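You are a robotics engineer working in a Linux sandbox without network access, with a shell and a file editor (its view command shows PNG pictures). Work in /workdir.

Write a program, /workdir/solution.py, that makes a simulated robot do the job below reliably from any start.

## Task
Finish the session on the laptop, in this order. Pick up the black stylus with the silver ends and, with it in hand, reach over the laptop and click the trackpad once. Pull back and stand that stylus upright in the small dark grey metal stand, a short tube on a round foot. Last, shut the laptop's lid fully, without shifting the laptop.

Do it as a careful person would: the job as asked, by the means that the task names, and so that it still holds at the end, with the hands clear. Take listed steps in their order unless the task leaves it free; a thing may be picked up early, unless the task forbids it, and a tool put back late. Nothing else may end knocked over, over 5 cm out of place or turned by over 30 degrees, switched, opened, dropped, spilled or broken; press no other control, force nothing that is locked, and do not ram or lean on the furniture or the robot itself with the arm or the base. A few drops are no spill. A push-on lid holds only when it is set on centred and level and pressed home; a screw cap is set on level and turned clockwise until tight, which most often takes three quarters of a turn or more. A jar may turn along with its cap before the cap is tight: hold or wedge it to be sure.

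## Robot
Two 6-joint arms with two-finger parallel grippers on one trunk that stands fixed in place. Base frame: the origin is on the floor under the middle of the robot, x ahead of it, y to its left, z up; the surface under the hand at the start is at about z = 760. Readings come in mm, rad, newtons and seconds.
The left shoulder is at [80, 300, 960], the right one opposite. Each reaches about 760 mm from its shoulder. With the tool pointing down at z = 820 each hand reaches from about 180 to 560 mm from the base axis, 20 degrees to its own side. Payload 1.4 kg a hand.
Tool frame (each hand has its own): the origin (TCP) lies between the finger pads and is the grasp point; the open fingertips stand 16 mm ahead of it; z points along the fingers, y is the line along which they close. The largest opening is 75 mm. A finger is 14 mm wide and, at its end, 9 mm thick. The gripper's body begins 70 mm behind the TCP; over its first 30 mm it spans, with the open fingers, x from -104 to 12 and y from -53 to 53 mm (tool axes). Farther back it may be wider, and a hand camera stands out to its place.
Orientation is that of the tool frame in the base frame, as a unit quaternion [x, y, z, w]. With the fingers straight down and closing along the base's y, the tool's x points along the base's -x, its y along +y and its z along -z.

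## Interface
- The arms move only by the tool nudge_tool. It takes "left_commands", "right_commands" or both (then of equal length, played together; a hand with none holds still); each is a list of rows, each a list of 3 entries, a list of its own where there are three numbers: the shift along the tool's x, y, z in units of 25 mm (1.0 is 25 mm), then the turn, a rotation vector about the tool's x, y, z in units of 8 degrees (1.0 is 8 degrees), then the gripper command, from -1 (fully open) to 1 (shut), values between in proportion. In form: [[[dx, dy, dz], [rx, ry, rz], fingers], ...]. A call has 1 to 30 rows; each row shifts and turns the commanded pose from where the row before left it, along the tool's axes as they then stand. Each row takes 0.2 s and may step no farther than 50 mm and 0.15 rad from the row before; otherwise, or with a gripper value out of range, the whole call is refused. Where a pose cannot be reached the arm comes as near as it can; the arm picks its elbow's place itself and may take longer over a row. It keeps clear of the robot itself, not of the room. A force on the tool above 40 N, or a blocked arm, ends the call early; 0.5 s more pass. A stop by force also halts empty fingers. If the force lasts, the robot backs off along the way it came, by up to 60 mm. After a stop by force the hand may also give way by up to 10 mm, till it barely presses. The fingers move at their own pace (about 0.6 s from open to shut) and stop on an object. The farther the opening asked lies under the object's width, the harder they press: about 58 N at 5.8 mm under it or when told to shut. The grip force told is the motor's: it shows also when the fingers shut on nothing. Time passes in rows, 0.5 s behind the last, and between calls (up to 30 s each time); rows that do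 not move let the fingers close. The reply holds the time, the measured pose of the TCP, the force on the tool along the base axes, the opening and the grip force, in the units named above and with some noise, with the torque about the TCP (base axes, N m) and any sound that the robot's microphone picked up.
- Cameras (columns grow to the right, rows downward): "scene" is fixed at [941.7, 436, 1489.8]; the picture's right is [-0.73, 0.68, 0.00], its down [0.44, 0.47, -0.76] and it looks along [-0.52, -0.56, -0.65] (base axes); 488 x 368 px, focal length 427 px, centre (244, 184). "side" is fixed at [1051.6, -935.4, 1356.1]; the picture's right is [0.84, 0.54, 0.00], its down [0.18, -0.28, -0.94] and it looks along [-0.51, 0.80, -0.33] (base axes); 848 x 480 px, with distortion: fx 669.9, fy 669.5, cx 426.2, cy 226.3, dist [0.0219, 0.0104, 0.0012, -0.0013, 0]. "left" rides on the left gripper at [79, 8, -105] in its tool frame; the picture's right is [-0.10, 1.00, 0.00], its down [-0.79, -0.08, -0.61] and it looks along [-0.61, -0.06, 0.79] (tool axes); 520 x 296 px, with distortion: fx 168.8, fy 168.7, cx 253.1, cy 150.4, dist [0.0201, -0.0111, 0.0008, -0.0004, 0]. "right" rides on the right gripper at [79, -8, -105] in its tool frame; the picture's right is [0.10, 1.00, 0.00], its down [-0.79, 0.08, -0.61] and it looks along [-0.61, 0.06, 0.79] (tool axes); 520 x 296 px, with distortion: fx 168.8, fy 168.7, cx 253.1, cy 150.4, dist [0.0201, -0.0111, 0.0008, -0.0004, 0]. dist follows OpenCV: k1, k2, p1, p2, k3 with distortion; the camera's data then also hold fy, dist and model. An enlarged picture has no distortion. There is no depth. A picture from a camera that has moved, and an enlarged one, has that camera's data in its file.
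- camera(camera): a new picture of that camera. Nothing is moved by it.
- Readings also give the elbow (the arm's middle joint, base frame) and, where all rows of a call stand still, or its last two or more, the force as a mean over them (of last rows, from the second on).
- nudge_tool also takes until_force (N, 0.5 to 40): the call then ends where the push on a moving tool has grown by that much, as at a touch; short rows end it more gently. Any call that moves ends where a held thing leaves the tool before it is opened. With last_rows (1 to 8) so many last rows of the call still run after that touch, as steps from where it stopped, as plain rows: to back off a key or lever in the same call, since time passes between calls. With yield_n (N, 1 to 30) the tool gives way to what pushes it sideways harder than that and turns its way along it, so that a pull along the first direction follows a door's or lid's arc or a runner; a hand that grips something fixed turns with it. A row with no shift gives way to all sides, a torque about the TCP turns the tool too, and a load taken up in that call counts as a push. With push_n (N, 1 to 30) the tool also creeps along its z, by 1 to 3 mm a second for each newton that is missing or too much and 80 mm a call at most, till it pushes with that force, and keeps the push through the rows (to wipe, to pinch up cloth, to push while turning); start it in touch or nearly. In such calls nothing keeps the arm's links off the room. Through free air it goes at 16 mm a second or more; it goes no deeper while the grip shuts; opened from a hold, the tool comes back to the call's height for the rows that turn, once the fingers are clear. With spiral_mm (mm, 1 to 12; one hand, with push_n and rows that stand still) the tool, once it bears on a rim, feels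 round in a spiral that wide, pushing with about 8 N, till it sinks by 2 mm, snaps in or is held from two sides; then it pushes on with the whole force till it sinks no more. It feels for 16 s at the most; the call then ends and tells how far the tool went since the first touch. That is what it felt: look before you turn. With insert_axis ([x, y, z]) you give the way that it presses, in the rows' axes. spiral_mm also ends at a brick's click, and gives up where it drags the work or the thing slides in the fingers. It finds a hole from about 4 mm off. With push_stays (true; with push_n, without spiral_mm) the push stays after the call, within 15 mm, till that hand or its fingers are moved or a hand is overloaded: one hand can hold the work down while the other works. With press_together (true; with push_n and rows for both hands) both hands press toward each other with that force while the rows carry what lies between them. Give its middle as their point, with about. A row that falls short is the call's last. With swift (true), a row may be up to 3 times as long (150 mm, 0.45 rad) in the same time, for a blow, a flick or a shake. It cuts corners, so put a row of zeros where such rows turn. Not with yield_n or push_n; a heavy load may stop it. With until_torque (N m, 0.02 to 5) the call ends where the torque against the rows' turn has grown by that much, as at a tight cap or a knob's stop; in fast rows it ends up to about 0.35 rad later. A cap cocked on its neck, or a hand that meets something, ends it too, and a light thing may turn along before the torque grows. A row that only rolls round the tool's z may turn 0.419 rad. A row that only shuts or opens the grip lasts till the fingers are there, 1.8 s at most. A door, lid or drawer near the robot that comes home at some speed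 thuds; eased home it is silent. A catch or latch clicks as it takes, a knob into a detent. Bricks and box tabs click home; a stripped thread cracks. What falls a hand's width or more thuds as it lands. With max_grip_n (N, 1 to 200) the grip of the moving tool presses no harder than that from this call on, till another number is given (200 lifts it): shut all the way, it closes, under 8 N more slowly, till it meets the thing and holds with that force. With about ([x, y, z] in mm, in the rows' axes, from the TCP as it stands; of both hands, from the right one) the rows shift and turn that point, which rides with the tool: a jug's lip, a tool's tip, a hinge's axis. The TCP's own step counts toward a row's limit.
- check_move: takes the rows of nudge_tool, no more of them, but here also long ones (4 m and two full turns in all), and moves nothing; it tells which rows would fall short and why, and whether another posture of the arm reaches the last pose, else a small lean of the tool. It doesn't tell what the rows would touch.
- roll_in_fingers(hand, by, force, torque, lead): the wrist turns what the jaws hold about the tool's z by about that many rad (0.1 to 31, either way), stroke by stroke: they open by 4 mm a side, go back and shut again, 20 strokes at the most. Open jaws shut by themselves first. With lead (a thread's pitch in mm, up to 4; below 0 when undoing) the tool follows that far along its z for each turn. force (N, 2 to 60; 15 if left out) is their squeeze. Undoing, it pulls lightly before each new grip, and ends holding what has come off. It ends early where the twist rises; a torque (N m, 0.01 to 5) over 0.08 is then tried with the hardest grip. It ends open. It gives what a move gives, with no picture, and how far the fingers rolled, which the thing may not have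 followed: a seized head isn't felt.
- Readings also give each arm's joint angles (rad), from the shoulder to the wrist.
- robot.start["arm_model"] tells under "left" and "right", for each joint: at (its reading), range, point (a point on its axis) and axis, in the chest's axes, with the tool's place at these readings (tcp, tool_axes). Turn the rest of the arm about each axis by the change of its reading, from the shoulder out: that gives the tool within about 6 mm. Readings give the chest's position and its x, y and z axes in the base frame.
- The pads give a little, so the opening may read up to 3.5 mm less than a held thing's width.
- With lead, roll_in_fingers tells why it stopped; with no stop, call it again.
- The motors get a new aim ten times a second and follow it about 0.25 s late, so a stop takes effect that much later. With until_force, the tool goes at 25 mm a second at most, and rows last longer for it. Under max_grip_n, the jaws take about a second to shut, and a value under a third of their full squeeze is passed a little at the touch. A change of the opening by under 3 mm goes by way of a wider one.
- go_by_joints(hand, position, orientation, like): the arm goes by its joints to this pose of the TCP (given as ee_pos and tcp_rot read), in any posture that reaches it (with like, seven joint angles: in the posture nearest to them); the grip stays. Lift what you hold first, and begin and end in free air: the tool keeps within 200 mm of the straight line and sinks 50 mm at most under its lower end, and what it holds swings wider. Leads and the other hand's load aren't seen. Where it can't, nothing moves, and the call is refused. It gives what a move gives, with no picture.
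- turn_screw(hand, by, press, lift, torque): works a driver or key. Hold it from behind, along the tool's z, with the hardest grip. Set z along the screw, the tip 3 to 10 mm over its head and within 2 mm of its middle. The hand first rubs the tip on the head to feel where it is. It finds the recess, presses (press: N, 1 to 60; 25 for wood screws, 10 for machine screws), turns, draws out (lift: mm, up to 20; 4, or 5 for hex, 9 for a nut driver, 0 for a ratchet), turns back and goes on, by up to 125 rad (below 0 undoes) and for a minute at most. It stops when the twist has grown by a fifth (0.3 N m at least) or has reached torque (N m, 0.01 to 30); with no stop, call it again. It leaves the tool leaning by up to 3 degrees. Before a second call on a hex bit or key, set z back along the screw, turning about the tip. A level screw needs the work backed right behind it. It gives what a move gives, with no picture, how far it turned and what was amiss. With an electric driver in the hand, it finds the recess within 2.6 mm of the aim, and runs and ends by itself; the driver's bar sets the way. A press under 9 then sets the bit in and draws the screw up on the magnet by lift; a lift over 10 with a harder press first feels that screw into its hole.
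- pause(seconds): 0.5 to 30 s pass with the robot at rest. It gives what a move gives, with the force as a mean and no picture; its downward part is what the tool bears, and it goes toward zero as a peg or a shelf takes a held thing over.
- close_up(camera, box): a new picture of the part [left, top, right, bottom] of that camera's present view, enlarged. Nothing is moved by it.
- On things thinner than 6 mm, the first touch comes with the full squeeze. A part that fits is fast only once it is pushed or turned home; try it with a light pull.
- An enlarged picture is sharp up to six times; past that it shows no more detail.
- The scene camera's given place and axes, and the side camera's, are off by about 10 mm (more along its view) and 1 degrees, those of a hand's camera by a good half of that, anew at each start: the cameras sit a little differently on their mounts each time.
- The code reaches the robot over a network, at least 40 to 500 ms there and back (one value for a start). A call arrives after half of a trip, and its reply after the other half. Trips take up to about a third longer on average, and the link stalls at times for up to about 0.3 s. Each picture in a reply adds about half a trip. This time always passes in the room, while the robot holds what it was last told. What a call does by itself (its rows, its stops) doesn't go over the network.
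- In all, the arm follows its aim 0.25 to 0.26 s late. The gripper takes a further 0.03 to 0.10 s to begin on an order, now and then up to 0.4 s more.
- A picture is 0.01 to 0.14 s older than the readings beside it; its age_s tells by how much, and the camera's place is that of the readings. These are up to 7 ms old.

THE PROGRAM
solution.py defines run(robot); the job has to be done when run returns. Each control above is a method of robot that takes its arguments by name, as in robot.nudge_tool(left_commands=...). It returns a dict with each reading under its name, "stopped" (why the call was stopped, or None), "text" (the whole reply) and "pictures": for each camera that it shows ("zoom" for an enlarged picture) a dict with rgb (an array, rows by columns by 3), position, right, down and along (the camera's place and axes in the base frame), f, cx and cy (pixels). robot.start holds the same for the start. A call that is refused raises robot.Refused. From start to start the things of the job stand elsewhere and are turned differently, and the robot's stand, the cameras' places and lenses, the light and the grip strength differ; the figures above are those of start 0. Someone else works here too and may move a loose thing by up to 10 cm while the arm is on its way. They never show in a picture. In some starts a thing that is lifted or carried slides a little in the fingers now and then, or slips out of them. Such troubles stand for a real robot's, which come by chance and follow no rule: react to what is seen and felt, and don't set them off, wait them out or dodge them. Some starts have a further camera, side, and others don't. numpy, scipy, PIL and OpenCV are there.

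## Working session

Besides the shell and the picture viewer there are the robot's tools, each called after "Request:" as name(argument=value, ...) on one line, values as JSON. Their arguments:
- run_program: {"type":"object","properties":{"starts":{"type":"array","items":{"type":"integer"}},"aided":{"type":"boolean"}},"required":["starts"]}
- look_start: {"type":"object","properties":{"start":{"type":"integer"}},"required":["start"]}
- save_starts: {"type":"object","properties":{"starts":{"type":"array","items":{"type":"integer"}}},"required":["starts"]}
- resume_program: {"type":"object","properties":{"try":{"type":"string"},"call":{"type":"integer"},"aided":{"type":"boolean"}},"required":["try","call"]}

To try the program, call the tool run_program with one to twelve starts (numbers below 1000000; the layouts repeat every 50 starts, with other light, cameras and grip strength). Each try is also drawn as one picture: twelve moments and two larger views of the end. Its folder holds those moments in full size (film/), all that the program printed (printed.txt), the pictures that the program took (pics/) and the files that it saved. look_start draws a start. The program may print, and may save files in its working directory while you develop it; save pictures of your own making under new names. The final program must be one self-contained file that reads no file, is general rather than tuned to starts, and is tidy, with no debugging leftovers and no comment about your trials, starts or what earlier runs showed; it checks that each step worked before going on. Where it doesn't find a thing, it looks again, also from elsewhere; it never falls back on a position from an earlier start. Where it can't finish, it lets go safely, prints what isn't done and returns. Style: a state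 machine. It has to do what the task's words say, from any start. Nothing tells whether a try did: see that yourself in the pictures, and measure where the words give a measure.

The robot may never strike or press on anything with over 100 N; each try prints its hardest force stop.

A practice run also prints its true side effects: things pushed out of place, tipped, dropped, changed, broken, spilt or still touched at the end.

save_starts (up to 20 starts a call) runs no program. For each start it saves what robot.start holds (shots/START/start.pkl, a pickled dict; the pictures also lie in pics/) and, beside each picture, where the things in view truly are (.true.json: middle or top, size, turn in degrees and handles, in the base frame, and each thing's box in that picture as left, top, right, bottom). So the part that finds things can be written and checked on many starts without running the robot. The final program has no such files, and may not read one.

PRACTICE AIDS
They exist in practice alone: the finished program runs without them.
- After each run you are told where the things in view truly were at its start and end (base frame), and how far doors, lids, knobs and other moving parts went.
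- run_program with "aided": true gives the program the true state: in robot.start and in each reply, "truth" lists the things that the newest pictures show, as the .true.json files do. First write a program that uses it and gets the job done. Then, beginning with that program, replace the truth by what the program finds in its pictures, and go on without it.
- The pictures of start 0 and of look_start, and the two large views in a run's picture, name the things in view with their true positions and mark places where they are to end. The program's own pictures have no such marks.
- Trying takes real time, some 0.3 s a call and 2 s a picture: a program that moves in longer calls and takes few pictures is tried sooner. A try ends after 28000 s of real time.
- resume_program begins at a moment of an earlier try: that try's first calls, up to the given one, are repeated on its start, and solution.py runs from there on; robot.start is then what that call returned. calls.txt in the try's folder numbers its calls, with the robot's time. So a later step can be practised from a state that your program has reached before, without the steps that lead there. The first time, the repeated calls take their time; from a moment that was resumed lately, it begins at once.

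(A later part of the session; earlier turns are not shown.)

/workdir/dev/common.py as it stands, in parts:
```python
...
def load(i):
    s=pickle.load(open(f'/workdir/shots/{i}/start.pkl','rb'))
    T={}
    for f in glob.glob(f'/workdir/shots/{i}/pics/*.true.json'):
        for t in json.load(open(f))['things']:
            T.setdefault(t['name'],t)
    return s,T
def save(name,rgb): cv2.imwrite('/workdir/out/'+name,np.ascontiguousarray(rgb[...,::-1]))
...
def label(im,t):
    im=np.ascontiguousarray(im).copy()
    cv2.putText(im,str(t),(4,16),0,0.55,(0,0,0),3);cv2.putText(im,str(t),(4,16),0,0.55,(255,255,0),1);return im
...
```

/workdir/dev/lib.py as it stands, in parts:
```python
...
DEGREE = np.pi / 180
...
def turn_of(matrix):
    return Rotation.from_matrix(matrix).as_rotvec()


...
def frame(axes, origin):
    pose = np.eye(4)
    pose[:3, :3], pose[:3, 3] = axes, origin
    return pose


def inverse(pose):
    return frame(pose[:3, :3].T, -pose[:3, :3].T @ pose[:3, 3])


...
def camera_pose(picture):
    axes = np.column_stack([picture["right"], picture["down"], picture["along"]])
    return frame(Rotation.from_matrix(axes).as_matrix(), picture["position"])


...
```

```bash
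cd /workdir; cat $(ls -d runs/* | tail -1)/trace.txt | cut -c1-260
```

```text
0 p-1 == prepare t=0
1 p0 mount False [78.2 -7.4 -105.2]
2 p0    TEXT None right joints allow a turn about the tool's z of: [2.094, -2.094]
3 p1 mount True [77.1 6.5 -102.1]
4 p1    TEXT None left joints allow a turn about the tool's z of: [2.094, -2.094]
5 p1    TEXT None right joints allow a turn about the tool's z of: [2.269, -2.094]
5 p1 == locate_laptop t=6
6 p1    TEXT None left joints allow a turn about the tool's z of: [2.094, -2.269]
7 p2 rested [-0.1 0.2 -0.4 0.1 -0.1 -0.1]
8 p3 laptop err [-12.9 22.8 -49.0] rot [3.7 4.0 0.2] 0.98 0.98 95.85
8 p3 laptop err [18.6 -7.0 0.0] rot [0.0 0.0 -0.1] [0.0 -0.1 -0.1 -4.4 -2.1 -1.5]
9 p3    TEXT None left joints allow a turn about the tool's z of: [2.094, -2.269]
11 p5 laptop err [15.8 -6.9 -4.0] rot [0.7 -0.0 -0.6] 0.98 0.61 95.87
11 p5 laptop err [11.4 -14.5 0.0] rot [0.0 0.0 -1.2] [0.0 -0.2 -0.1 -4.4 -2.9 -0.9]
11 p5 == search t=11
12 p5    TEXT None left joints allow a turn about the tool's z of: [2.094, -2.269]
14 p7 stand None None
15 p8 stand None None
16 p9 stand None None
17 p10 stylus [380.9 192.9 759.0] err [19.9 -13.1 -6.0] yaw -0.34 tilt 2.46 0.95
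18 p10    TEXT None left joints allow a turn about the tool's z of: [2.094, -2.269]
19 p11 rested [0.0 0.3 -0.4 0.1 -0.2 0.0]
20 p12 stand err [12.3 -12.2 4.8] rot [0.4 0.6 -0.0] 0.97
20 p12 == pick_up t=16
21 p12    TEXT None left joints allow a turn about the tool's z of: [2.094, -2.269]
22 p12    TEXT None left joints allow a turn about the tool's z of: [2.793, -1.396]
23 p13 rested [-0.0 -0.3 0.6 -0.3 0.0 0.1]
23 p13 stylus [376.9 195.2 762.2] err [15.9 -10.8 -2.8] yaw -1.23 tilt 1.41 1.00
24 p13    TEXT None left joints allow a turn about the tool's z of: [2.793, -1.396]
25 p13    TEXT None left joints allow a turn about the tool's z of: [2.793, -1.396]
26 p14 rested [0.0 -0.1 0.3 -0.1 0.1 0.1]
26 p14 stylus [377.2 195.7 762.3] err [16.2 -10.3 -2.7] yaw -1.29 tilt 0.79 0.95
27 p14    TEXT None left joints allow a turn about the tool's z of: [2.793, -1.396]
28 p14    TEXT None left joints allow a turn about the tool's z of: [2.793, -1.396]
28 p14 down [1.4 -0.1 5.3] F [-0.8 -2.1 4.5] z 777.77
29 p14    TEXT None left joints allow a turn about the tool's z of: [2.793, -1.396]
29 p14 down [1.3 -0.9 5.2] F [-1.6 0.5 7.5] z 777.67
30 p14    TEXT None left joints allow a turn about the tool's z of: [2.793, -1.396]
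30 p14 down [1.8 -1.2 4.7] F [0.4 0.5 11.2] z 777.11
31 p14    TEXT None left joints allow a turn about the tool's z of: [2.793, -1.396]
32 p14    TEXT None left joints allow a turn about the tool's z of: [2.793, -1.396]
33 p15 rested [0.1 -0.2 0.5 -0.3 0.1 0.1]
33 p15 held tip [57.2 1.1 39.7] lean 26.11 err [16.8 -10.3 1.5] axis err [0.5 -0.7 -1.2] 0.94 1.00
33 p15 == click t=33
34 p15    TEXT None left joints allow a turn about the tool's z of: [2.094, -2.094]
35 p15    TEXT None left joints allow a turn about the tool's z of: [2.094, -2.094]
36 p16 rested [-0.1 -0.0 -0.5 0.3 -0.1 -0.1]
36 p16 held tip [57.2 1.1 39.7] lean 26.11 err [10.8 -13.3 6.9] axis err [-1.6 2.2 0.1] 0.64 1.00
37 p17 laptop err [13.6 -17.4 8.8] rot [-0.3 -0.4 -0.7] 0.98
38 p17    TEXT None left joints allow a turn about the tool's z of: [2.094, -2.094]
38 p17 tip tip [452.8 -113.3 787.2] true [440.4 -98.3 782.1] F [0.8 0.7 2.3] pad -0.00 dq [0.0 0.0 0.0 0.0 0.0 0.0]
39 p17    TEXT None left joints allow a turn about the tool's z of: [2.094, -2.094]
39 p17 tip [452.5 -115.4 776.2] tip [453.3 -117.0 775.2] true [441.1 -101.5 770.1] F [0.9 0.2 1.8] pad -0.00 dq [0.0 0.0 0.0 0.0 0.0 0.0]
40 p17    TEXT None left joints allow a turn about the tool's z of: [2.094, -2.094]
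40 p17 press 1 tip [452.5 -116.2 773.5] true [440.1 -101.5 769.1] F [-0.5 1.4 2.6] pad 0.10 dq [-0.0 0.3 0.0 1.4 0.1 -0.1]
41 p17    TEXT None left joints allow a turn about the tool's z of: [2.094, -2.094] | heard: click
41 p17 press 2 tip [452.4 -115.7 772.6] true [440.1 -101.4 768.1] F [-0.6 1.6 4.3] pad 0.60 dq [0.1 0.6 0.3 2.5 -0.2 -0.1]
42 p17    TEXT None left joints allow a turn about the tool's z of: [2.094, -2.094]
42 p17 press 3 tip [452.4 -115.7 772.5] true [440.1 -101.5 768.1] F [0.3 0.9 4.1] pad 0.60 dq [-0.0 1.0 0.6 3.8 0.1 -0.2]
43 p17    TEXT None left joints allow a turn about the tool's z of: [2.094, -2.094]
43 p17 press 4 tip [452.3 -115.3 772.2] true [440.1 -101.4 768.1] F [-0.4 0.1 5.5] pad 0.60 dq [0.0 1.4 0.8 5.0 -0.1 -0.2]
44 p17    TEXT None left joints allow a turn about the tool's z of: [2.094, -2.094]
44 p17 press 5 tip [451.9 -115.2 772.0] true [440.2 -101.4 768.1] F [-1.0 1.4 6.9] pad 0.60 dq [0.1 1.8 1.0 6.2 -0.2 -0.2]
45 p17    TEXT None left joints allow a turn about the tool's z of: [2.094, -2.094]
45 p17 press 6 tip [451.9 -114.9 771.5] true [440.1 -101.4 768.1] F [-2.2 4.3 7.6] pad 0.60 dq [0.1 2.2 1.6 6.8 -0.3 -0.3]
46 p17    TEXT None left joints allow a turn about the tool's z of: [2.094, -2.094]
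46 p17 press 7 tip [452.1 -114.3 771.4] true [440.1 -101.4 768.1] F [-1.0 2.4 9.4] pad 0.60 dq [0.0 2.6 1.7 8.2 -0.1 -0.3]
47 p17    TEXT None left joints allow a turn about the tool's z of: [2.094, -2.094]
47 p17 press 8 tip [451.7 -114.1 771.2] true [440.1 -101.4 768.1] F [-0.3 1.1 9.4] pad 0.60 dq [0.1 3.0 1.9 9.4 -0.3 -0.3]
48 p17    TEXT stopped in row 3 (left hand): the arm was blocked; the commanded pose is now the measured one left joints allow a turn about the tool's z of: [2.094, -2.094] | stops so far: 1 | stopped in row 3 (left hand): the arm was blocked; the commanded po
48 p17 == recover t=56
49 p17    TEXT None left joints allow a turn about the tool's z of: [2.094, -2.094] | stops so far: 1
49 p17 == click t=58
50 p17    TEXT None left joints allow a turn about the tool's z of: [2.094, -2.094] | stops so far: 1
51 p18 rested [-0.1 0.0 -0.6 0.6 -0.2 -0.2]
51 p18 held tip [57.2 1.1 39.7] lean 26.11 err [12.4 -12.7 7.6] axis err [-2.3 3.1 0.1] 0.60 1.00
52 p19 laptop err [14.5 -16.5 8.6] rot [-0.3 -0.3 -0.7] 0.98
53 p19    TEXT None left joints allow a turn about the tool's z of: [2.094, -2.094] | stops so far: 1
54 p19    TEXT None left joints allow a turn about the tool's z of: [2.094, -2.094] | stops so far: 1
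55 p19    TEXT None left joints allow a turn about the tool's z of: [2.094, -2.094] | stops so far: 1
55 p19 tip tip [452.4 -113.7 783.8] true [437.5 -99.6 779.1] F [-2.7 2.6 0.3] pad -0.00 dq [0.0 0.0 0.0 0.0 0.0 0.0]
56 p19    TEXT None left joints allow a turn about the tool's z of: [2.094, -2.094] | stops so far: 1
56 p19 tip [453.5 -114.3 776.2] tip [453.5 -114.6 775.6] true [438.5 -100.6 771.1] F [-3.2 1.8 2.2] pad -0.00 dq [0.0 0.0 0.0 0.0 0.0 0.0]
57 p19    TEXT None left joints allow a turn about the tool's z of: [2.094, -2.094] | stops so far: 1
57 p19 press 1 tip [453.6 -113.6 773.8] true [439.4 -99.6 769.1] F [-0.7 -0.9 2.9] pad -0.00 dq [-0.1 0.2 0.2 1.4 0.1 -0.0]
58 p19    TEXT None left joints allow a turn about the tool's z of: [2.094, -2.094] | stops so far: 1
58 p19 press 2 tip [452.6 -113.8 772.9] true [439.4 -99.6 769.1] F [-2.7 2.1 3.4] pad 0.30 dq [0.0 0.6 0.4 2.6 -0.1 0.0]
59 p19    TEXT None left joints allow a turn about the tool's z of: [2.094, -2.094] | heard: click | stops so far: 1
59 p19 press 3 tip [453.5 -112.9 772.6] true [439.3 -99.7 768.1] F [-2.5 0.8 3.9] pad 0.60 dq [-0.1 0.9 0.8 3.6 0.1 -0.1]
60 p19    TEXT None left joints allow a turn about the tool's z of: [2.094, -2.094] | stops so far: 1
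60 p19 press 4 tip [452.7 -113.2 772.6] true [439.3 -99.7 768.1] F [2.1 -1.1 4.1] pad 0.60 dq [-0.1 1.3 0.9 4.9 0.2 -0.0]
61 p19    TEXT None left joints allow a turn about the tool's z of: [2.094, -2.094] | stops so far: 1
61 p19 press 5 tip [452.9 -112.6 772.0] true [439.2 -99.8 768.1] F [-2.6 1.8 5.3] pad 0.60 dq [-0.2 1.7 1.3 5.8 0.4 -0.1]
62 p19    TEXT None left joints allow a turn about the tool's z of: [2.094, -2.094] | stops so far: 1
62 p19 press 6 tip [453.0 -112.2 771.7] true [439.2 -99.8 768.1] F [-0.9 1.1 6.4] pad 0.60 dq [-0.2 2.1 1.8 6.7 0.4 -0.2]
63 p19    TEXT None left joints allow a turn about the tool's z of: [2.094, -2.094] | stops so far: 1
63 p19 press 7 tip [453.0 -111.8 771.4] true [439.2 -99.8 768.1] F [-0.5 -0.6 8.2] pad 0.60 dq [-0.3 2.5 1.9 7.9 0.5 -0.3]
64 p19    TEXT None left joints allow a turn about the tool's z of: [2.094, -2.094] | stops so far: 1
64 p19 press 8 tip [453.0 -111.3 770.9] true [439.2 -99.8 768.1] F [-1.6 1.8 7.9] pad 0.60 dq [-0.3 2.8 2.3 9.0 0.4 -0.3]
65 p19    TEXT None left joints allow a turn about the tool's z of: [2.094, -2.094] | stops so far: 1
65 p19 press 9 tip [453.0 -111.0 770.5] true [439.2 -99.8 768.1] F [-2.1 2.6 11.5] pad 0.60 dq [-0.3 3.2 2.5 10.2 0.5 -0.4]
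66 p19    TEXT stopped in row 3 (left hand): the arm was blocked; the commanded pose is now the measured one left joints allow a turn about the tool's z of: [2.094, -2.094] | stops so far: 2 | stopped in row 3 (left hand): the arm was blocked; the commanded po
66 p19 == recover t=75
67 p19    TEXT None left joints allow a turn about the tool's z of: [2.094, -2.094] | stops so far: 2
67 p19 == click t=76
68 p19    TEXT None left joints allow a turn about the tool's z of: [2.094, -2.094] | stops so far: 2
69 p20 rested [-0.0 -0.0 -0.4 0.3 -0.2 -0.1]
69 p20 held tip [57.2 1.1 39.7] lean 26.11 err [11.8 -12.9 7.2] axis err [-2.2 2.8 0.1] 0.60 1.00
70 p21 laptop err [14.0 -16.8 8.8] rot [-0.3 -0.3 -0.6] 0.98
71 p21    TEXT None left joints allow a turn about the tool's z of: [2.094, -2.094] | stops so far: 2
72 p21    TEXT None left joints allow a turn about the tool's z of: [2.094, -2.094] | stops so far: 2
72 p21 tip tip [452.8 -113.6 786.4] true [440.2 -98.4 782.1] F [-3.4 4.6 2.8] pad -0.00 dq [0.0 0.0 0.0 0.0 0.0 0.0]
73 p21    TEXT None left joints allow a turn about the tool's z of: [2.094, -2.094] | heard: click | stops so far: 2
73 p21 tip [452.9 -114.8 776.3] tip [453.3 -114.5 774.0] true [440.4 -98.6 769.1] F [-1.4 2.0 2.0] pad -0.00 dq [0.0 0.0 0.0 0.0 0.0 0.0]
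74 p21    TEXT None left joints allow a turn about the tool's z of: [2.094, -2.094] | stops so far: 2
74 p21 press 1 tip [452.9 -114.3 773.3] true [439.4 -99.6 769.1] F [-2.0 2.9 1.8] pad 0.10 dq [-0.0 0.4 0.2 1.2 0.0 0.0]
75 p21    TEXT None left joints allow a turn about the tool's z of: [2.094, -2.094] | heard: click | stops so far: 2
75 p21 press 2 tip [452.6 -114.4 772.8] true [439.4 -99.6 768.1] F [-1.8 1.2 3.5] pad 0.60 dq [0.0 0.7 0.6 2.2 0.2 -0.1]
76 p21    TEXT None left joints allow a turn about the tool's z of: [2.094, -2.094] | stops so far: 2
76 p21 press 3 tip [452.5 -114.2 772.4] true [439.3 -99.7 768.1] F [-3.9 3.9 3.5] pad 0.60 dq [0.0 1.0 0.9 3.4 0.0 -0.1]
77 p21    TEXT None left joints allow a turn about the tool's z of: [2.094, -2.094] | stops so far: 2
77 p21 press 4 tip [452.3 -113.9 772.2] true [439.3 -99.7 768.1] F [-1.5 1.9 5.5] pad 0.60 dq [0.1 1.5 1.3 4.2 -0.0 -0.1]
78 p21    TEXT None left joints allow a turn about the tool's z of: [2.094, -2.094] | stops so far: 2
78 p21 press 5 tip [452.2 -113.6 771.9] true [439.3 -99.7 768.1] F [-0.9 1.9 6.2] pad 0.60 dq [0.1 1.8 1.5 5.4 -0.2 -0.2]
79 p21    TEXT None left joints allow a turn about the tool's z of: [2.094, -2.094] | stops so far: 2
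79 p21 press 6 tip [452.6 -113.2 771.6] true [440.3 -99.7 768.1] F [-0.4 0.9 6.4] pad 0.60 dq [0.0 2.2 1.9 6.5 -0.0 -0.2]
80 p21    TEXT None left joints allow a turn about the tool's z of: [2.094, -2.094] | stops so far: 2
80 p21 press 7 tip [452.5 -112.6 771.2] true [439.3 -99.7 768.1] F [-1.3 0.8 7.9] pad 0.60 dq [-0.0 2.6 2.0 7.8 0.0 -0.2]
81 p21    TEXT None left joints allow a turn about the tool's z of: [2.094, -2.094] | stops so far: 2
81 p21 press 8 tip [452.1 -112.5 770.9] true [439.3 -99.7 768.1] F [-1.9 3.2 9.3] pad 0.60 dq [-0.0 3.0 2.2 9.1 0.0 -0.3]
82 p21    TEXT stopped in row 3 (left hand): the arm was blocked; the commanded pose is now the measured one left joints allow a turn about the tool's z of: [2.094, -2.094] | stops so far: 3 | stopped in row 3 (left hand): the arm was blocked; the commanded po
82 p21 == recover t=92
83 p21    TEXT None left joints allow a turn about the tool's z of: [2.094, -2.094] | stops so far: 3
83 p21 == click t=94
84 p21    TEXT None left joints allow a turn about the tool's z of: [2.094, -2.094] | stops so far: 3
85 p22 rested [-0.0 -0.1 -0.5 0.5 -0.1 -0.1]
85 p22 held tip [57.2 1.1 39.7] lean 26.11 err [10.8 -13.2 7.3] axis err [-2.4 3.0 0.1] 0.63 1.00
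86 p23 laptop err [13.5 -17.4 8.8] rot [-0.3 -0.3 -0.8] 0.98
87 p23    TEXT None left joints allow a turn about the tool's z of: [2.094, -2.094] | stops so far: 3
88 p23    TEXT None left joints allow a turn about the tool's z of: [2.094, -2.094] | stops so far: 3
88 p23 tip tip [451.8 -113.6 785.0] true [438.4 -98.6 780.1] F [-1.8 2.6 1.0] pad -0.00 dq [0.0 0.0 0.0 0.0 0.0 0.0]
89 p23    TEXT None left joints allow a turn about the tool's z of: [2.094, -2.094] | stops so far: 3
89 p23 tip [452.5 -115.0 776.3] tip [452.1 -114.1 773.5] true [439.4 -98.6 769.1] F [-2.9 3.1 2.9] pad -0.00 dq [0.0 0.0 0.0 0.0 0.0 0.0]
90 p23    TEXT None left joints allow a turn about the tool's z of: [2.094, -2.094] | stops so far: 3
90 p23 press 1 tip [452.4 -114.4 773.2] true [439.4 -99.6 769.1] F [-2.2 4.2 2.6] pad 0.10 dq [0.0 0.3 0.6 0.9 -0.0 -0.1]
91 p23    TEXT None left joints allow a turn about the tool's z of: [2.094, -2.094] | heard: click | stops so far: 3
91 p23 press 2 tip [452.7 -113.8 772.7] true [439.4 -99.6 768.1] F [-2.6 2.9 3.2] pad 0.60 dq [-0.1 0.6 0.9 2.0 0.1 -0.1]
92 p23    TEXT None left joints allow a turn about the tool's z of: [2.094, -2.094] | stops so far: 3
92 p23 press 3 tip [452.5 -113.9 772.4] true [439.4 -99.6 768.1] F [-0.5 2.2 5.3] pad 0.60 dq [-0.1 1.0 1.1 3.2 0.1 -0.1]
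93 p23    TEXT None left joints allow a turn about the tool's z of: [2.094, -2.094] | stops so far: 3
93 p23 press 4 tip [452.3 -113.7 772.2] true [439.3 -99.7 768.1] F [-0.5 0.9 4.8] pad 0.60 dq [-0.0 1.4 1.6 4.0 0.0 -0.2]
94 p23    TEXT None left joints allow a turn about the tool's z of: [2.094, -2.094] | stops so far: 3
94 p23 press 5 tip [452.5 -113.3 772.0] true [439.3 -99.7 768.1] F [-0.9 1.1 6.0] pad 0.60 dq [-0.1 1.8 1.8 5.3 0.1 -0.2]
95 p23    TEXT None left joints allow a turn about the tool's z of: [2.094, -2.094] | stops so far: 3
95 p23 press 6 tip [452.1 -113.1 771.4] true [439.3 -99.7 768.1] F [-2.2 3.1 6.7] pad 0.60 dq [-0.0 2.1 2.1 6.3 -0.0 -0.2]
96 p23    TEXT None left joints allow a turn about the tool's z of: [2.094, -2.094] | stops so far: 3
96 p23 press 7 tip [451.9 -112.9 771.1] true [439.3 -99.7 768.1] F [-1.0 1.2 8.5] pad 0.60 dq [-0.0 2.5 2.3 7.5 0.1 -0.3]
97 p23    TEXT None left joints allow a turn about the tool's z of: [2.094, -2.094] | stops so far: 3
97 p23 press 8 tip [451.6 -112.8 770.9] true [439.3 -99.7 768.1] F [-1.3 1.9 8.8] pad 0.60 dq [-0.0 2.9 2.5 8.8 0.0 -0.3]
98 p23    TEXT stopped in row 3 (left hand): the arm was blocked; the commanded pose is now the measured one left joints allow a turn about the tool's z of: [2.094, -2.094] | stops so far: 4 | stopped in row 3 (left hand): the arm was blocked; the commanded po
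98 p23 == recover t=110
99 p23    TEXT None left joints allow a turn about the tool's z of: [2.094, -2.094] | stops so far: 4
99 p23 == click t=111
100 p23    TEXT None left joints allow a turn about the tool's z of: [2.094, -2.094] | stops so far: 4
101 p24 rested [-0.1 -0.0 -0.4 0.3 -0.1 -0.1]
101 p24 held tip [57.2 1.1 39.7] lean 26.11 err [11.4 -13.2 7.7] axis err [-2.2 2.9 0.1] 0.61 1.00
102 p25 laptop err [13.9 -17.0 8.6] rot [-0.3 -0.3 -0.7] 0.97
103 p25    TEXT None left joints allow a turn about the tool's z of: [2.094, -2.094] | stops so far: 4
104 p25    TEXT None left joints allow a turn about the tool's z of: [2.094, -2.094] | stops so far: 4
105 p25    TEXT None left joints allow a turn about the tool's z of: [2.094, -2.094] | stops so far: 4
105 p25 tip tip [452.6 -114.7 784.9] true [439.4 -99.6 780.1] F [-1.1 2.1 0.4] pad -0.00 dq [0.0 0.0 0.0 0.0 0.0 0.0]
106 p25    TEXT None left joints allow a turn about the tool's z of: [2.094, -2.094] | stops so far: 4
106 p25 tip [452.9 -114.8 776.3] tip [453.5 -114.9 776.2] true [439.4 -99.6 771.1] F [-1.4 1.7 1.1] pad -0.00 dq [0.0 0.0 0.0 0.0 0.0 0.0]
107 p25    TEXT None left joints allow a turn about the tool's z of: [2.094, -2.094] | stops so far: 4
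107 p25 press 1 tip [452.4 -114.4 773.7] true [438.2 -100.8 769.1] F [-2.2 1.9 1.7] pad -0.00 dq [-0.1 0.2 0.2 1.2 0.5 -0.0]
108 p25    TEXT None left joints allow a turn about the tool's z of: [2.094, -2.094] | heard: click | stops so far: 4
108 p25 press 2 tip [451.5 -114.0 772.9] true [438.2 -100.8 768.1] F [-3.3 2.4 2.7] pad 0.40 dq [-0.1 0.6 0.5 2.2 0.4 -0.1]
109 p25    TEXT None left joints allow a turn about the tool's z of: [2.094, -2.094] | stops so far: 4
109 p25 press 3 tip [451.6 -113.3 772.6] true [438.2 -99.8 768.1] F [-3.0 2.3 1.8] pad 0.60 dq [-0.1 1.0 0.8 3.1 0.5 -0.2]
110 p25    TEXT None left joints allow a turn about the tool's z of: [2.094, -2.094] | stops so far: 4
110 p25 press 4 tip [451.5 -113.1 772.0] true [438.2 -99.8 768.1] F [-2.3 2.4 4.7] pad 0.60 dq [-0.1 1.3 1.1 4.2 0.5 -0.2]
111 p25    TEXT None left joints allow a turn about the tool's z of: [2.094, -2.094] | stops so far: 4
111 p25 press 5 tip [451.4 -112.7 771.6] true [437.4 -100.0 768.2] F [-3.3 3.5 6.4] pad 0.60 dq [-0.2 1.7 1.4 5.2 0.6 -0.2]
112 p25    TEXT None left joints allow a turn about the tool's z of: [2.094, -2.094] | stops so far: 4
112 p25 press 6 tip [451.2 -112.3 771.2] true [437.4 -100.0 768.2] F [-0.2 0.9 6.5] pad 0.60 dq [-0.1 2.1 1.7 6.4 0.3 -0.2]
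113 p25    TEXT None left joints allow a turn about the tool's z of: [2.094, -2.094] | stops so far: 4
113 p25 press 7 tip [450.9 -112.3 771.1] true [438.2 -100.8 768.1] F [-1.1 0.9 6.5] pad 0.60 dq [-0.1 2.5 1.7 7.9 0.4 -0.3]
114 p25    TEXT None left joints allow a turn about the tool's z of: [2.094, -2.094] | stops so far: 4
114 p25 press 8 tip [451.2 -111.8 770.9] true [438.2 -99.8 768.1] F [-0.7 0.9 9.2] pad 0.60 dq [-0.2 2.9 2.0 9.1 0.5 -0.3]
115 p25    TEXT None left joints allow a turn about the tool's z of: [2.094, -2.094] | stops so far: 4
115 p25 press 9 tip [451.0 -111.5 770.4] true [437.4 -100.0 768.2] F [-2.7 2.0 9.5] pad 0.60 dq [-0.1 3.3 2.7 9.5 0.4 -0.4]
116 p25    TEXT stopped in row 3 (left hand): the arm was blocked; the commanded pose is now the measured one left joints allow a turn about the tool's z of: [2.094, -2.094] | stops so far: 5 | stopped in row 3 (left hand): the arm was blocked; the commanded p
116 p25 == recover t=129
117 p25    TEXT None left joints allow a turn about the tool's z of: [2.094, -2.094] | stops so far: 5
117 p25 == click t=131
118 p25    TEXT None left joints allow a turn about the tool's z of: [2.094, -2.094] | stops so far: 5
119 p26 rested [-0.0 -0.0 -0.5 0.5 -0.1 -0.1]
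119 p26 held tip [57.2 1.1 39.7] lean 26.11 err [12.2 -12.3 7.1] axis err [-2.4 3.0 0.1] 0.63 1.00
120 p27 laptop err [14.9 -15.9 8.6] rot [-0.3 -0.3 -0.7] 0.98
121 p27    TEXT None left joints allow a turn about the tool's z of: [2.094, -2.094] | stops so far: 5
121 p27 tip tip [453.1 -113.4 787.9] true [438.4 -98.6 783.1] F [2.3 -2.3 0.1] pad -0.00 dq [0.0 0.0 0.0 0.0 0.0 0.0]
122 p27    TEXT None left joints allow a turn about the tool's z of: [2.094, -2.094] | stops so far: 5
122 p27 tip [453.9 -113.6 776.3] tip [453.7 -111.9 773.6] true [438.4 -98.6 769.1] F [-2.0 1.9 2.4] pad -0.00 dq [0.0 0.0 0.0 0.0 0.0 0.0]
123 p27    TEXT None left joints allow a turn about the tool's z of: [2.094, -2.094] | stops so far: 5
123 p27 press 1 tip [454.0 -111.8 773.2] true [439.3 -98.7 769.1] F [-4.0 2.6 3.2] pad 0.00 dq [-0.1 0.3 0.2 1.4 0.2 -0.0]
124 p27    TEXT None left joints allow a turn about the tool's z of: [2.094, -2.094] | heard: click | stops so far: 5
124 p27 press 2 tip [453.5 -111.3 772.7] true [439.3 -98.7 768.1] F [0.0 -0.7 3.7] pad 0.40 dq [-0.2 0.7 0.5 2.3 0.5 -0.0]
125 p27    TEXT None left joints allow a turn about the tool's z of: [2.094, -2.094] | stops so far: 5
125 p27 press 3 tip [453.4 -111.0 772.3] true [439.3 -97.7 768.1] F [-1.1 0.7 4.6] pad 0.60 dq [-0.2 1.1 0.7 3.5 0.4 -0.1]
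126 p27    TEXT None left joints allow a turn about the tool's z of: [2.094, -2.094] | stops so far: 5
126 p27 press 4 tip [453.2 -110.6 772.0] true [439.3 -97.7 768.1] F [-1.7 0.2 3.8] pad 0.60 dq [-0.1 1.5 1.1 4.5 0.4 -0.2]
127 p27    TEXT None left joints allow a turn about the tool's z of: [2.094, -2.094] | stops so far: 5
127 p27 press 5 tip [453.2 -110.3 771.8] true [439.2 -97.8 768.1] F [-2.9 2.5 4.8] pad 0.60 dq [-0.2 1.9 1.3 5.7 0.3 -0.1]
128 p27    TEXT None left joints allow a turn about the tool's z of: [2.094, -2.094] | stops so far: 5
128 p27 press 6 tip [453.2 -110.3 771.2] true [439.2 -97.8 768.1] F [-2.9 2.3 8.3] pad 0.60 dq [-0.2 2.2 1.5 7.1 0.4 -0.2]
129 p27    TEXT None left joints allow a turn about the tool's z of: [2.094, -2.094] | stops so far: 5
129 p27 press 7 tip [452.3 -110.4 771.1] true [439.2 -97.8 768.1] F [-0.9 0.1 8.6] pad 0.60 dq [-0.1 2.7 1.7 8.3 0.4 -0.2]
130 p27    TEXT None left joints allow a turn about the tool's z of: [2.094, -2.094] | stops so far: 5
130 p27 press 8 tip [453.0 -109.4 770.9] true [439.2 -97.8 768.1] F [-2.0 1.3 8.5] pad 0.60 dq [-0.2 3.1 2.2 8.9 0.5 -0.3]
131 p27    TEXT stopped in row 3 (left hand): the arm was blocked; the commanded pose is now the measured one left joints allow a turn about the tool's z of: [2.094, -2.094] | stops so far: 6 | stopped in row 3 (left hand): the arm was blocked; the commanded p
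131 p27 == recover t=146
132 p27    TEXT None left joints allow a turn about the tool's z of: [2.094, -2.094] | stops so far: 6
132 p27 == click t=147
133 p27    TEXT None left joints allow a turn about the tool's z of: [2.094, -2.094] | stops so far: 6
134 p28 rested [-0.1 -0.1 -0.2 0.4 -0.0 -0.1]
134 p28 held tip [57.2 1.1 39.7] lean 26.11 err [11.7 -12.1 7.7] axis err [-2.4 2.9 0.1] 0.61 1.00
135 p29 laptop err [14.1 -16.4 8.4] rot [-0.3 -0.3 -0.8] 0.98
136 p29    TEXT None left joints allow a turn about the tool's z of: [2.094, -2.094] | stops so far: 6
137 p29    TEXT None left joints allow a turn about the tool's z of: [2.094, -2.094] | stops so far: 6
137 p29 tip tip [454.2 -114.3 786.8] true [440.3 -98.7 782.1] F [1.5 0.4 1.5] pad -0.00 dq [0.0 0.0 0.0 0.0 0.0 0.0]
138 p29    TEXT None left joints allow a turn about the tool's z of: [2.094, -2.094] | stops so far: 6
138 p29 tip [453.1 -114.0 776.2] tip [452.8 -114.4 773.7] true [440.3 -98.7 769.1] F [0.5 0.1 1.8] pad -0.00 dq [0.0 0.0 0.0 0.0 0.0 0.0]
139 p29    TEXT None left joints allow a turn about the tool's z of: [2.094, -2.094] | stops so far: 6
139 p29 press 1 tip [453.0 -114.2 773.4] true [440.3 -98.7 769.1] F [-0.5 0.7 3.0] pad 0.20 dq [-0.0 0.4 0.1 1.6 -0.0 -0.1]
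140 p29    TEXT None left joints allow a turn about the tool's z of: [2.094, -2.094] | heard: click | stops so far: 6
140 p29 press 2 tip [452.7 -113.9 772.9] true [440.3 -98.7 768.1] F [0.8 2.0 4.1] pad 0.50 dq [-0.0 0.7 0.3 2.9 0.1 -0.2]
141 p29    TEXT None left joints allow a turn about the tool's z of: [2.094, -2.094] | stops so far: 6
141 p29 press 3 tip [452.7 -113.6 772.1] true [440.3 -98.7 768.1] F [0.6 1.3 5.4] pad 0.60 dq [0.0 1.0 0.6 4.0 -0.1 -0.2]
142 p29    TEXT None left joints allow a turn about the tool's z of: [2.094, -2.094] | stops so far: 6
142 p29 press 4 tip [452.7 -113.3 771.9] true [440.3 -98.7 768.1] F [-0.1 0.7 5.3] pad 0.60 dq [0.0 1.4 0.8 5.2 -0.2 -0.1]
143 p29    TEXT None left joints allow a turn about the tool's z of: [2.094, -2.094] | stops so far: 6
143 p29 press 5 tip [452.0 -113.2 771.6] true [440.3 -98.7 768.1] F [-2.0 2.2 6.1] pad 0.60 dq [0.0 1.9 1.0 6.4 -0.0 -0.1]
144 p29    TEXT None left joints allow a turn about the tool's z of: [2.094, -2.094] | stops so far: 6
144 p29 press 6 tip [452.3 -112.8 771.7] true [440.3 -98.7 768.1] F [1.8 -0.6 6.7] pad 0.60 dq [0.0 2.3 1.2 7.7 -0.2 -0.2]
145 p29    TEXT None left joints allow a turn about the tool's z of: [2.094, -2.094] | stops so far: 6
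145 p29 press 7 tip [452.4 -112.4 771.0] true [439.3 -98.7 768.1] F [-2.3 3.7 9.0] pad 0.60 dq [0.0 2.6 1.5 8.8 -0.2 -0.2]
146 p29    TEXT None left joints allow a turn about the tool's z of: [2.094, -2.094] | stops so far: 6
146 p29 press 8 tip [452.1 -112.4 770.7] true [440.3 -98.7 768.1] F [0.0 3.1 11.2] pad 0.60 dq [0.0 3.0 1.8 9.9 -0.3 -0.2]
147 p29    TEXT stopped in row 3 (left hand): the arm was blocked; the commanded pose is now the measured one left joints allow a turn about the tool's z of: [2.094, -2.094] | stops so far: 7 | stopped in row 3 (left hand): the arm was blocked; the commanded p
147 p29 == recover t=163
148 p29    TEXT None left joints allow a turn about the tool's z of: [2.094, -2.094] | stops so far: 7
148 p29 == click t=165
149 p29    TEXT None left joints allow a turn about the tool's z of: [2.094, -2.094] | stops so far: 7
150 p30 rested [-0.0 -0.0 -0.5 0.5 -0.1 -0.1]
150 p30 held tip [57.2 1.1 39.7] lean 26.11 err [10.8 -13.0 7.7] axis err [-2.9 3.8 0.1] 0.63 1.00
151 p31 laptop err [14.2 -17.0 8.7] rot [-0.3 -0.3 -0.9] 0.98
152 p31    TEXT None left joints allow a turn about the tool's z of: [2.094, -2.094] | stops so far: 7
153 p31    TEXT None left joints allow a turn about the tool's z of: [2.094, -2.094] | stops so far: 7
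154 p31    TEXT None left joints allow a turn about the tool's z of: [2.094, -2.094] | stops so far: 7
154 p31 tip tip [452.8 -115.2 787.2] true [438.2 -100.8 782.1] F [-1.8 3.3 0.4] pad -0.00 dq [0.0 0.0 0.0 0.0 0.0 0.0]
155 p31    TEXT None left joints allow a turn about the tool's z of: [2.094, -2.094] | stops so far: 7
155 p31 tip [453.1 -114.4 776.4] tip [452.5 -114.6 774.5] true [437.5 -100.0 770.2] F [-3.9 4.9 2.3] pad -0.00 dq [0.0 0.0 0.0 0.0 0.0 0.0]
156 p31    TEXT None left joints allow a turn about the tool's z of: [2.094, -2.094] | stops so far: 7
156 p31 press 1 tip [452.8 -114.0 773.4] true [437.5 -100.0 769.2] F [-2.5 1.9 2.5] pad -0.00 dq [-0.1 0.2 0.3 1.2 0.1 -0.0]
157 p31    TEXT None left joints allow a turn about the tool's z of: [2.094, -2.094] | heard: click | stops so far: 7
157 p31 press 2 tip [452.4 -113.9 772.7] true [437.4 -100.0 768.2] F [-0.8 1.2 3.5] pad 0.40 dq [-0.0 0.6 0.6 2.3 0.0 -0.1]
158 p31    TEXT None left joints allow a turn about the tool's z of: [2.094, -2.094] | stops so far: 7
158 p31 press 3 tip [452.3 -113.5 772.1] true [438.4 -100.1 768.2] F [-0.8 1.0 4.5] pad 0.60 dq [-0.0 0.9 1.0 3.1 -0.1 0.0]
159 p31    TEXT None left joints allow a turn about the tool's z of: [2.094, -2.094] | stops so far: 7
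159 p31 press 4 tip [452.1 -113.9 772.0] true [438.4 -100.1 768.2] F [-1.7 1.1 5.0] pad 0.60 dq [-0.0 1.3 1.3 4.4 0.1 -0.0]
160 p31    TEXT None left joints allow a turn about the tool's z of: [2.094, -2.094] | stops so far: 7
160 p31 press 5 tip [452.3 -113.3 771.5] true [438.4 -100.1 768.2] F [-2.2 2.2 8.3] pad 0.60 dq [-0.0 1.6 1.7 5.3 -0.1 -0.1]
161 p31    TEXT None left joints allow a turn about the tool's z of: [2.094, -2.094] | stops so far: 7
161 p31 press 6 tip [452.2 -113.1 771.4] true [438.4 -100.1 768.2] F [-0.4 0.4 6.5] pad 0.60 dq [-0.0 2.1 1.9 6.5 -0.0 -0.1]
162 p31    TEXT None left joints allow a turn about the tool's z of: [2.094, -2.094] | stops so far: 7
162 p31 press 7 tip [452.3 -112.6 771.0] true [438.4 -100.1 768.2] F [-2.8 1.4 8.8] pad 0.60 dq [-0.1 2.4 2.0 8.0 -0.0 -0.1]
163 p31    TEXT None left joints allow a turn about the tool's z of: [2.094, -2.094] | stops so far: 7
163 p31 press 8 tip [452.1 -112.4 770.8] true [438.4 -100.1 768.2] F [-1.6 0.3 9.0] pad 0.60 dq [-0.1 2.8 2.3 9.0 0.1 -0.2]
164 p31    TEXT None left joints allow a turn about the tool's z of: [2.094, -2.094] | stops so far: 7
164 p31 press 9 tip [451.9 -112.0 770.2] true [438.4 -100.1 768.2] F [-3.7 3.5 10.9] pad 0.60 dq [-0.1 3.2 2.9 9.6 -0.0 -0.3]
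165 p31    TEXT stopped in row 3 (left hand): the arm was blocked; the commanded pose is now the measured one left joints allow a turn about the tool's z of: [2.094, -2.094] | stops so far: 8 | stopped in row 3 (left hand): the arm was blocked; the commanded p
165 p31 == recover t=183
166 p31    TEXT None left joints allow a turn about the tool's z of: [2.094, -2.094] | stops so far: 8
167 p31    TEXT None left joints allow a turn about the tool's z of: [2.967, -1.222] | stops so far: 8
168 p31    TEXT None left joints allow a turn about the tool's z of: [2.967, -1.222] | stops so far: 8
169 p31    TEXT None left joints allow a turn about the tool's z of: [2.967, -1.222] | stops so far: 8
170 p31    TEXT None left joints allow a turn about the tool's z of: [2.967, -1.222] | stops so far: 8
170 p31 down [-0.5 -0.5 5.5] F [-4.4 -1.8 4.9] z 780.72
171 p31    TEXT None left joints allow a turn about the tool's z of: [2.967, -1.222] | stops so far: 8
171 p31 down [-0.7 -0.5 3.0] F [-4.4 -0.6 8.3] z 778.28
172 p31    TEXT None left joints allow a turn about the tool's z of: [2.967, -1.222] | stops so far: 8
172 p31 down [-0.1 -0.8 2.4] F [-3.0 -0.3 10.7] z 777.62
173 p31    TEXT None left joints allow a turn about the tool's z of: [2.967, -1.222] | stops so far: 8
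174 p31    TEXT None left joints allow a turn about the tool's z of: [2.967, -1.222] | stops so far: 8
175 p31    TEXT None left joints allow a turn about the tool's z of: [2.094, -2.269] | stops so far: 8
176 p31    TEXT None right joints allow a turn about the tool's z of: [2.269, -2.094] | stops so far: 8
```

```bash
cd /workdir/dev; python3 - <<'E'
from common import *
from lib import *
import lib
np.set_printoptions(precision=1,suppress=True)
L=pickle.load(open('/workdir/runs/008_start2/log.pkl','rb'))
print([(l['n'],l['truth']['laptop lid']['now']) for l in L][::2])
L6=pickle.load(open('/workdir/runs/006_start19/log.pkl','rb'))
s,_=load(19)
T=frame(Rotation.from_quat(s['left_tcp_rot']).as_matrix(),s['left_ee_pos']);m=inverse(T)@camera_pose(s['pictures']['left']);print('start',m[:3,3])
for l in L6:
    if l['cam']=='left' and not l['tag'].endswith('_z'):
        mm=inverse(l['T'])@camera_pose(l['pic']);print(l['tag'],mm[:3,3],turn_of(m[:3,:3].T@mm[:3,:3])/DEGREE,end='; ')
print()
for i in range(8):
    s,_=load(i);T=frame(Rotation.from_quat(s['left_tcp_rot']).as_matrix(),s['left_ee_pos']);print((inverse(T)@camera_pose(s['pictures']['left']))[:3,3],end=' ')
from common import grid as G
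idx=[0,1,2,4,6,7,11,12,13,14,15,16]
save('a.png',G([label(cv2.resize(L[i]['pic']['rgb'],(440,250),interpolation=cv2.INTER_AREA),f"{i} {L[i]['state']}") for i in idx],4))
E
```

```text
[(1, 95.7), (7, 95.7), (10, 95.7), (13, 95.7), (15, 95.7), (17, 95.7), (20, 95.7), (26, 95.7), (36, 95.7), (51, 95.7), (69, 95.8), (85, 95.9), (101, 96.0), (119, 96.1), (134, 96.1), (150, 96.2)]
start [  78.8    6.3 -106. ]
fingers [  78.8    6.5 -106. ] [-0.  0. -0.]; survey [  77.8    6.7 -105.8] [ 0.   0.  -0.1]; look [  78.9    8.4 -106. ] [ 0.  -0.1 -0.1]; near [  78.9    8.4 -106.4] [ 0.1 -0.  -0.2]; touch [  78.8    8.4 -106.6] [ 0.1  0.  -0.1]; held [  78.3    8.2 -106.7] [ 0.1 -0.  -0.1]; way [  77.8    6.8 -104.4] [-0.1 -0.  -0. ]; pad60 [  77.9    6.9 -104.2] [-0.1 -0.  -0. ]; pad20 [  77.8    7.  -104.2] [-0. -0. -0.]; click [  77.5    6.6 -104.5] [0. 0. 0.]; clicked [  77.6    7.4 -104.1] [-0.  -0.1 -0.1]; far [  78.1    6.6 -105.1] [ 0.  -0.1 -0. ]; hover [  78.     6.9 -105.1] [ 0.  -0.1 -0.1]; hover [  78.1    6.5 -104.9] [-0.1  0.  -0.1]; in [  77.6    6.3 -105.1] [-0.1  0.1 -0.1]; out [  78.4    6.7 -105. ] [-0.1 -0.1 -0. ]; 
[  79.3    6.3 -106.5] [  79.2    9.1 -106.2] [  80.5    6.9 -106.2] [  78.1    7.6 -105.9] [  80.1    7.8 -105.8] [  78.3    8.6 -105.7] [  77.2    8.9 -105.2] [  78.4    8.  -106.2] 
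```

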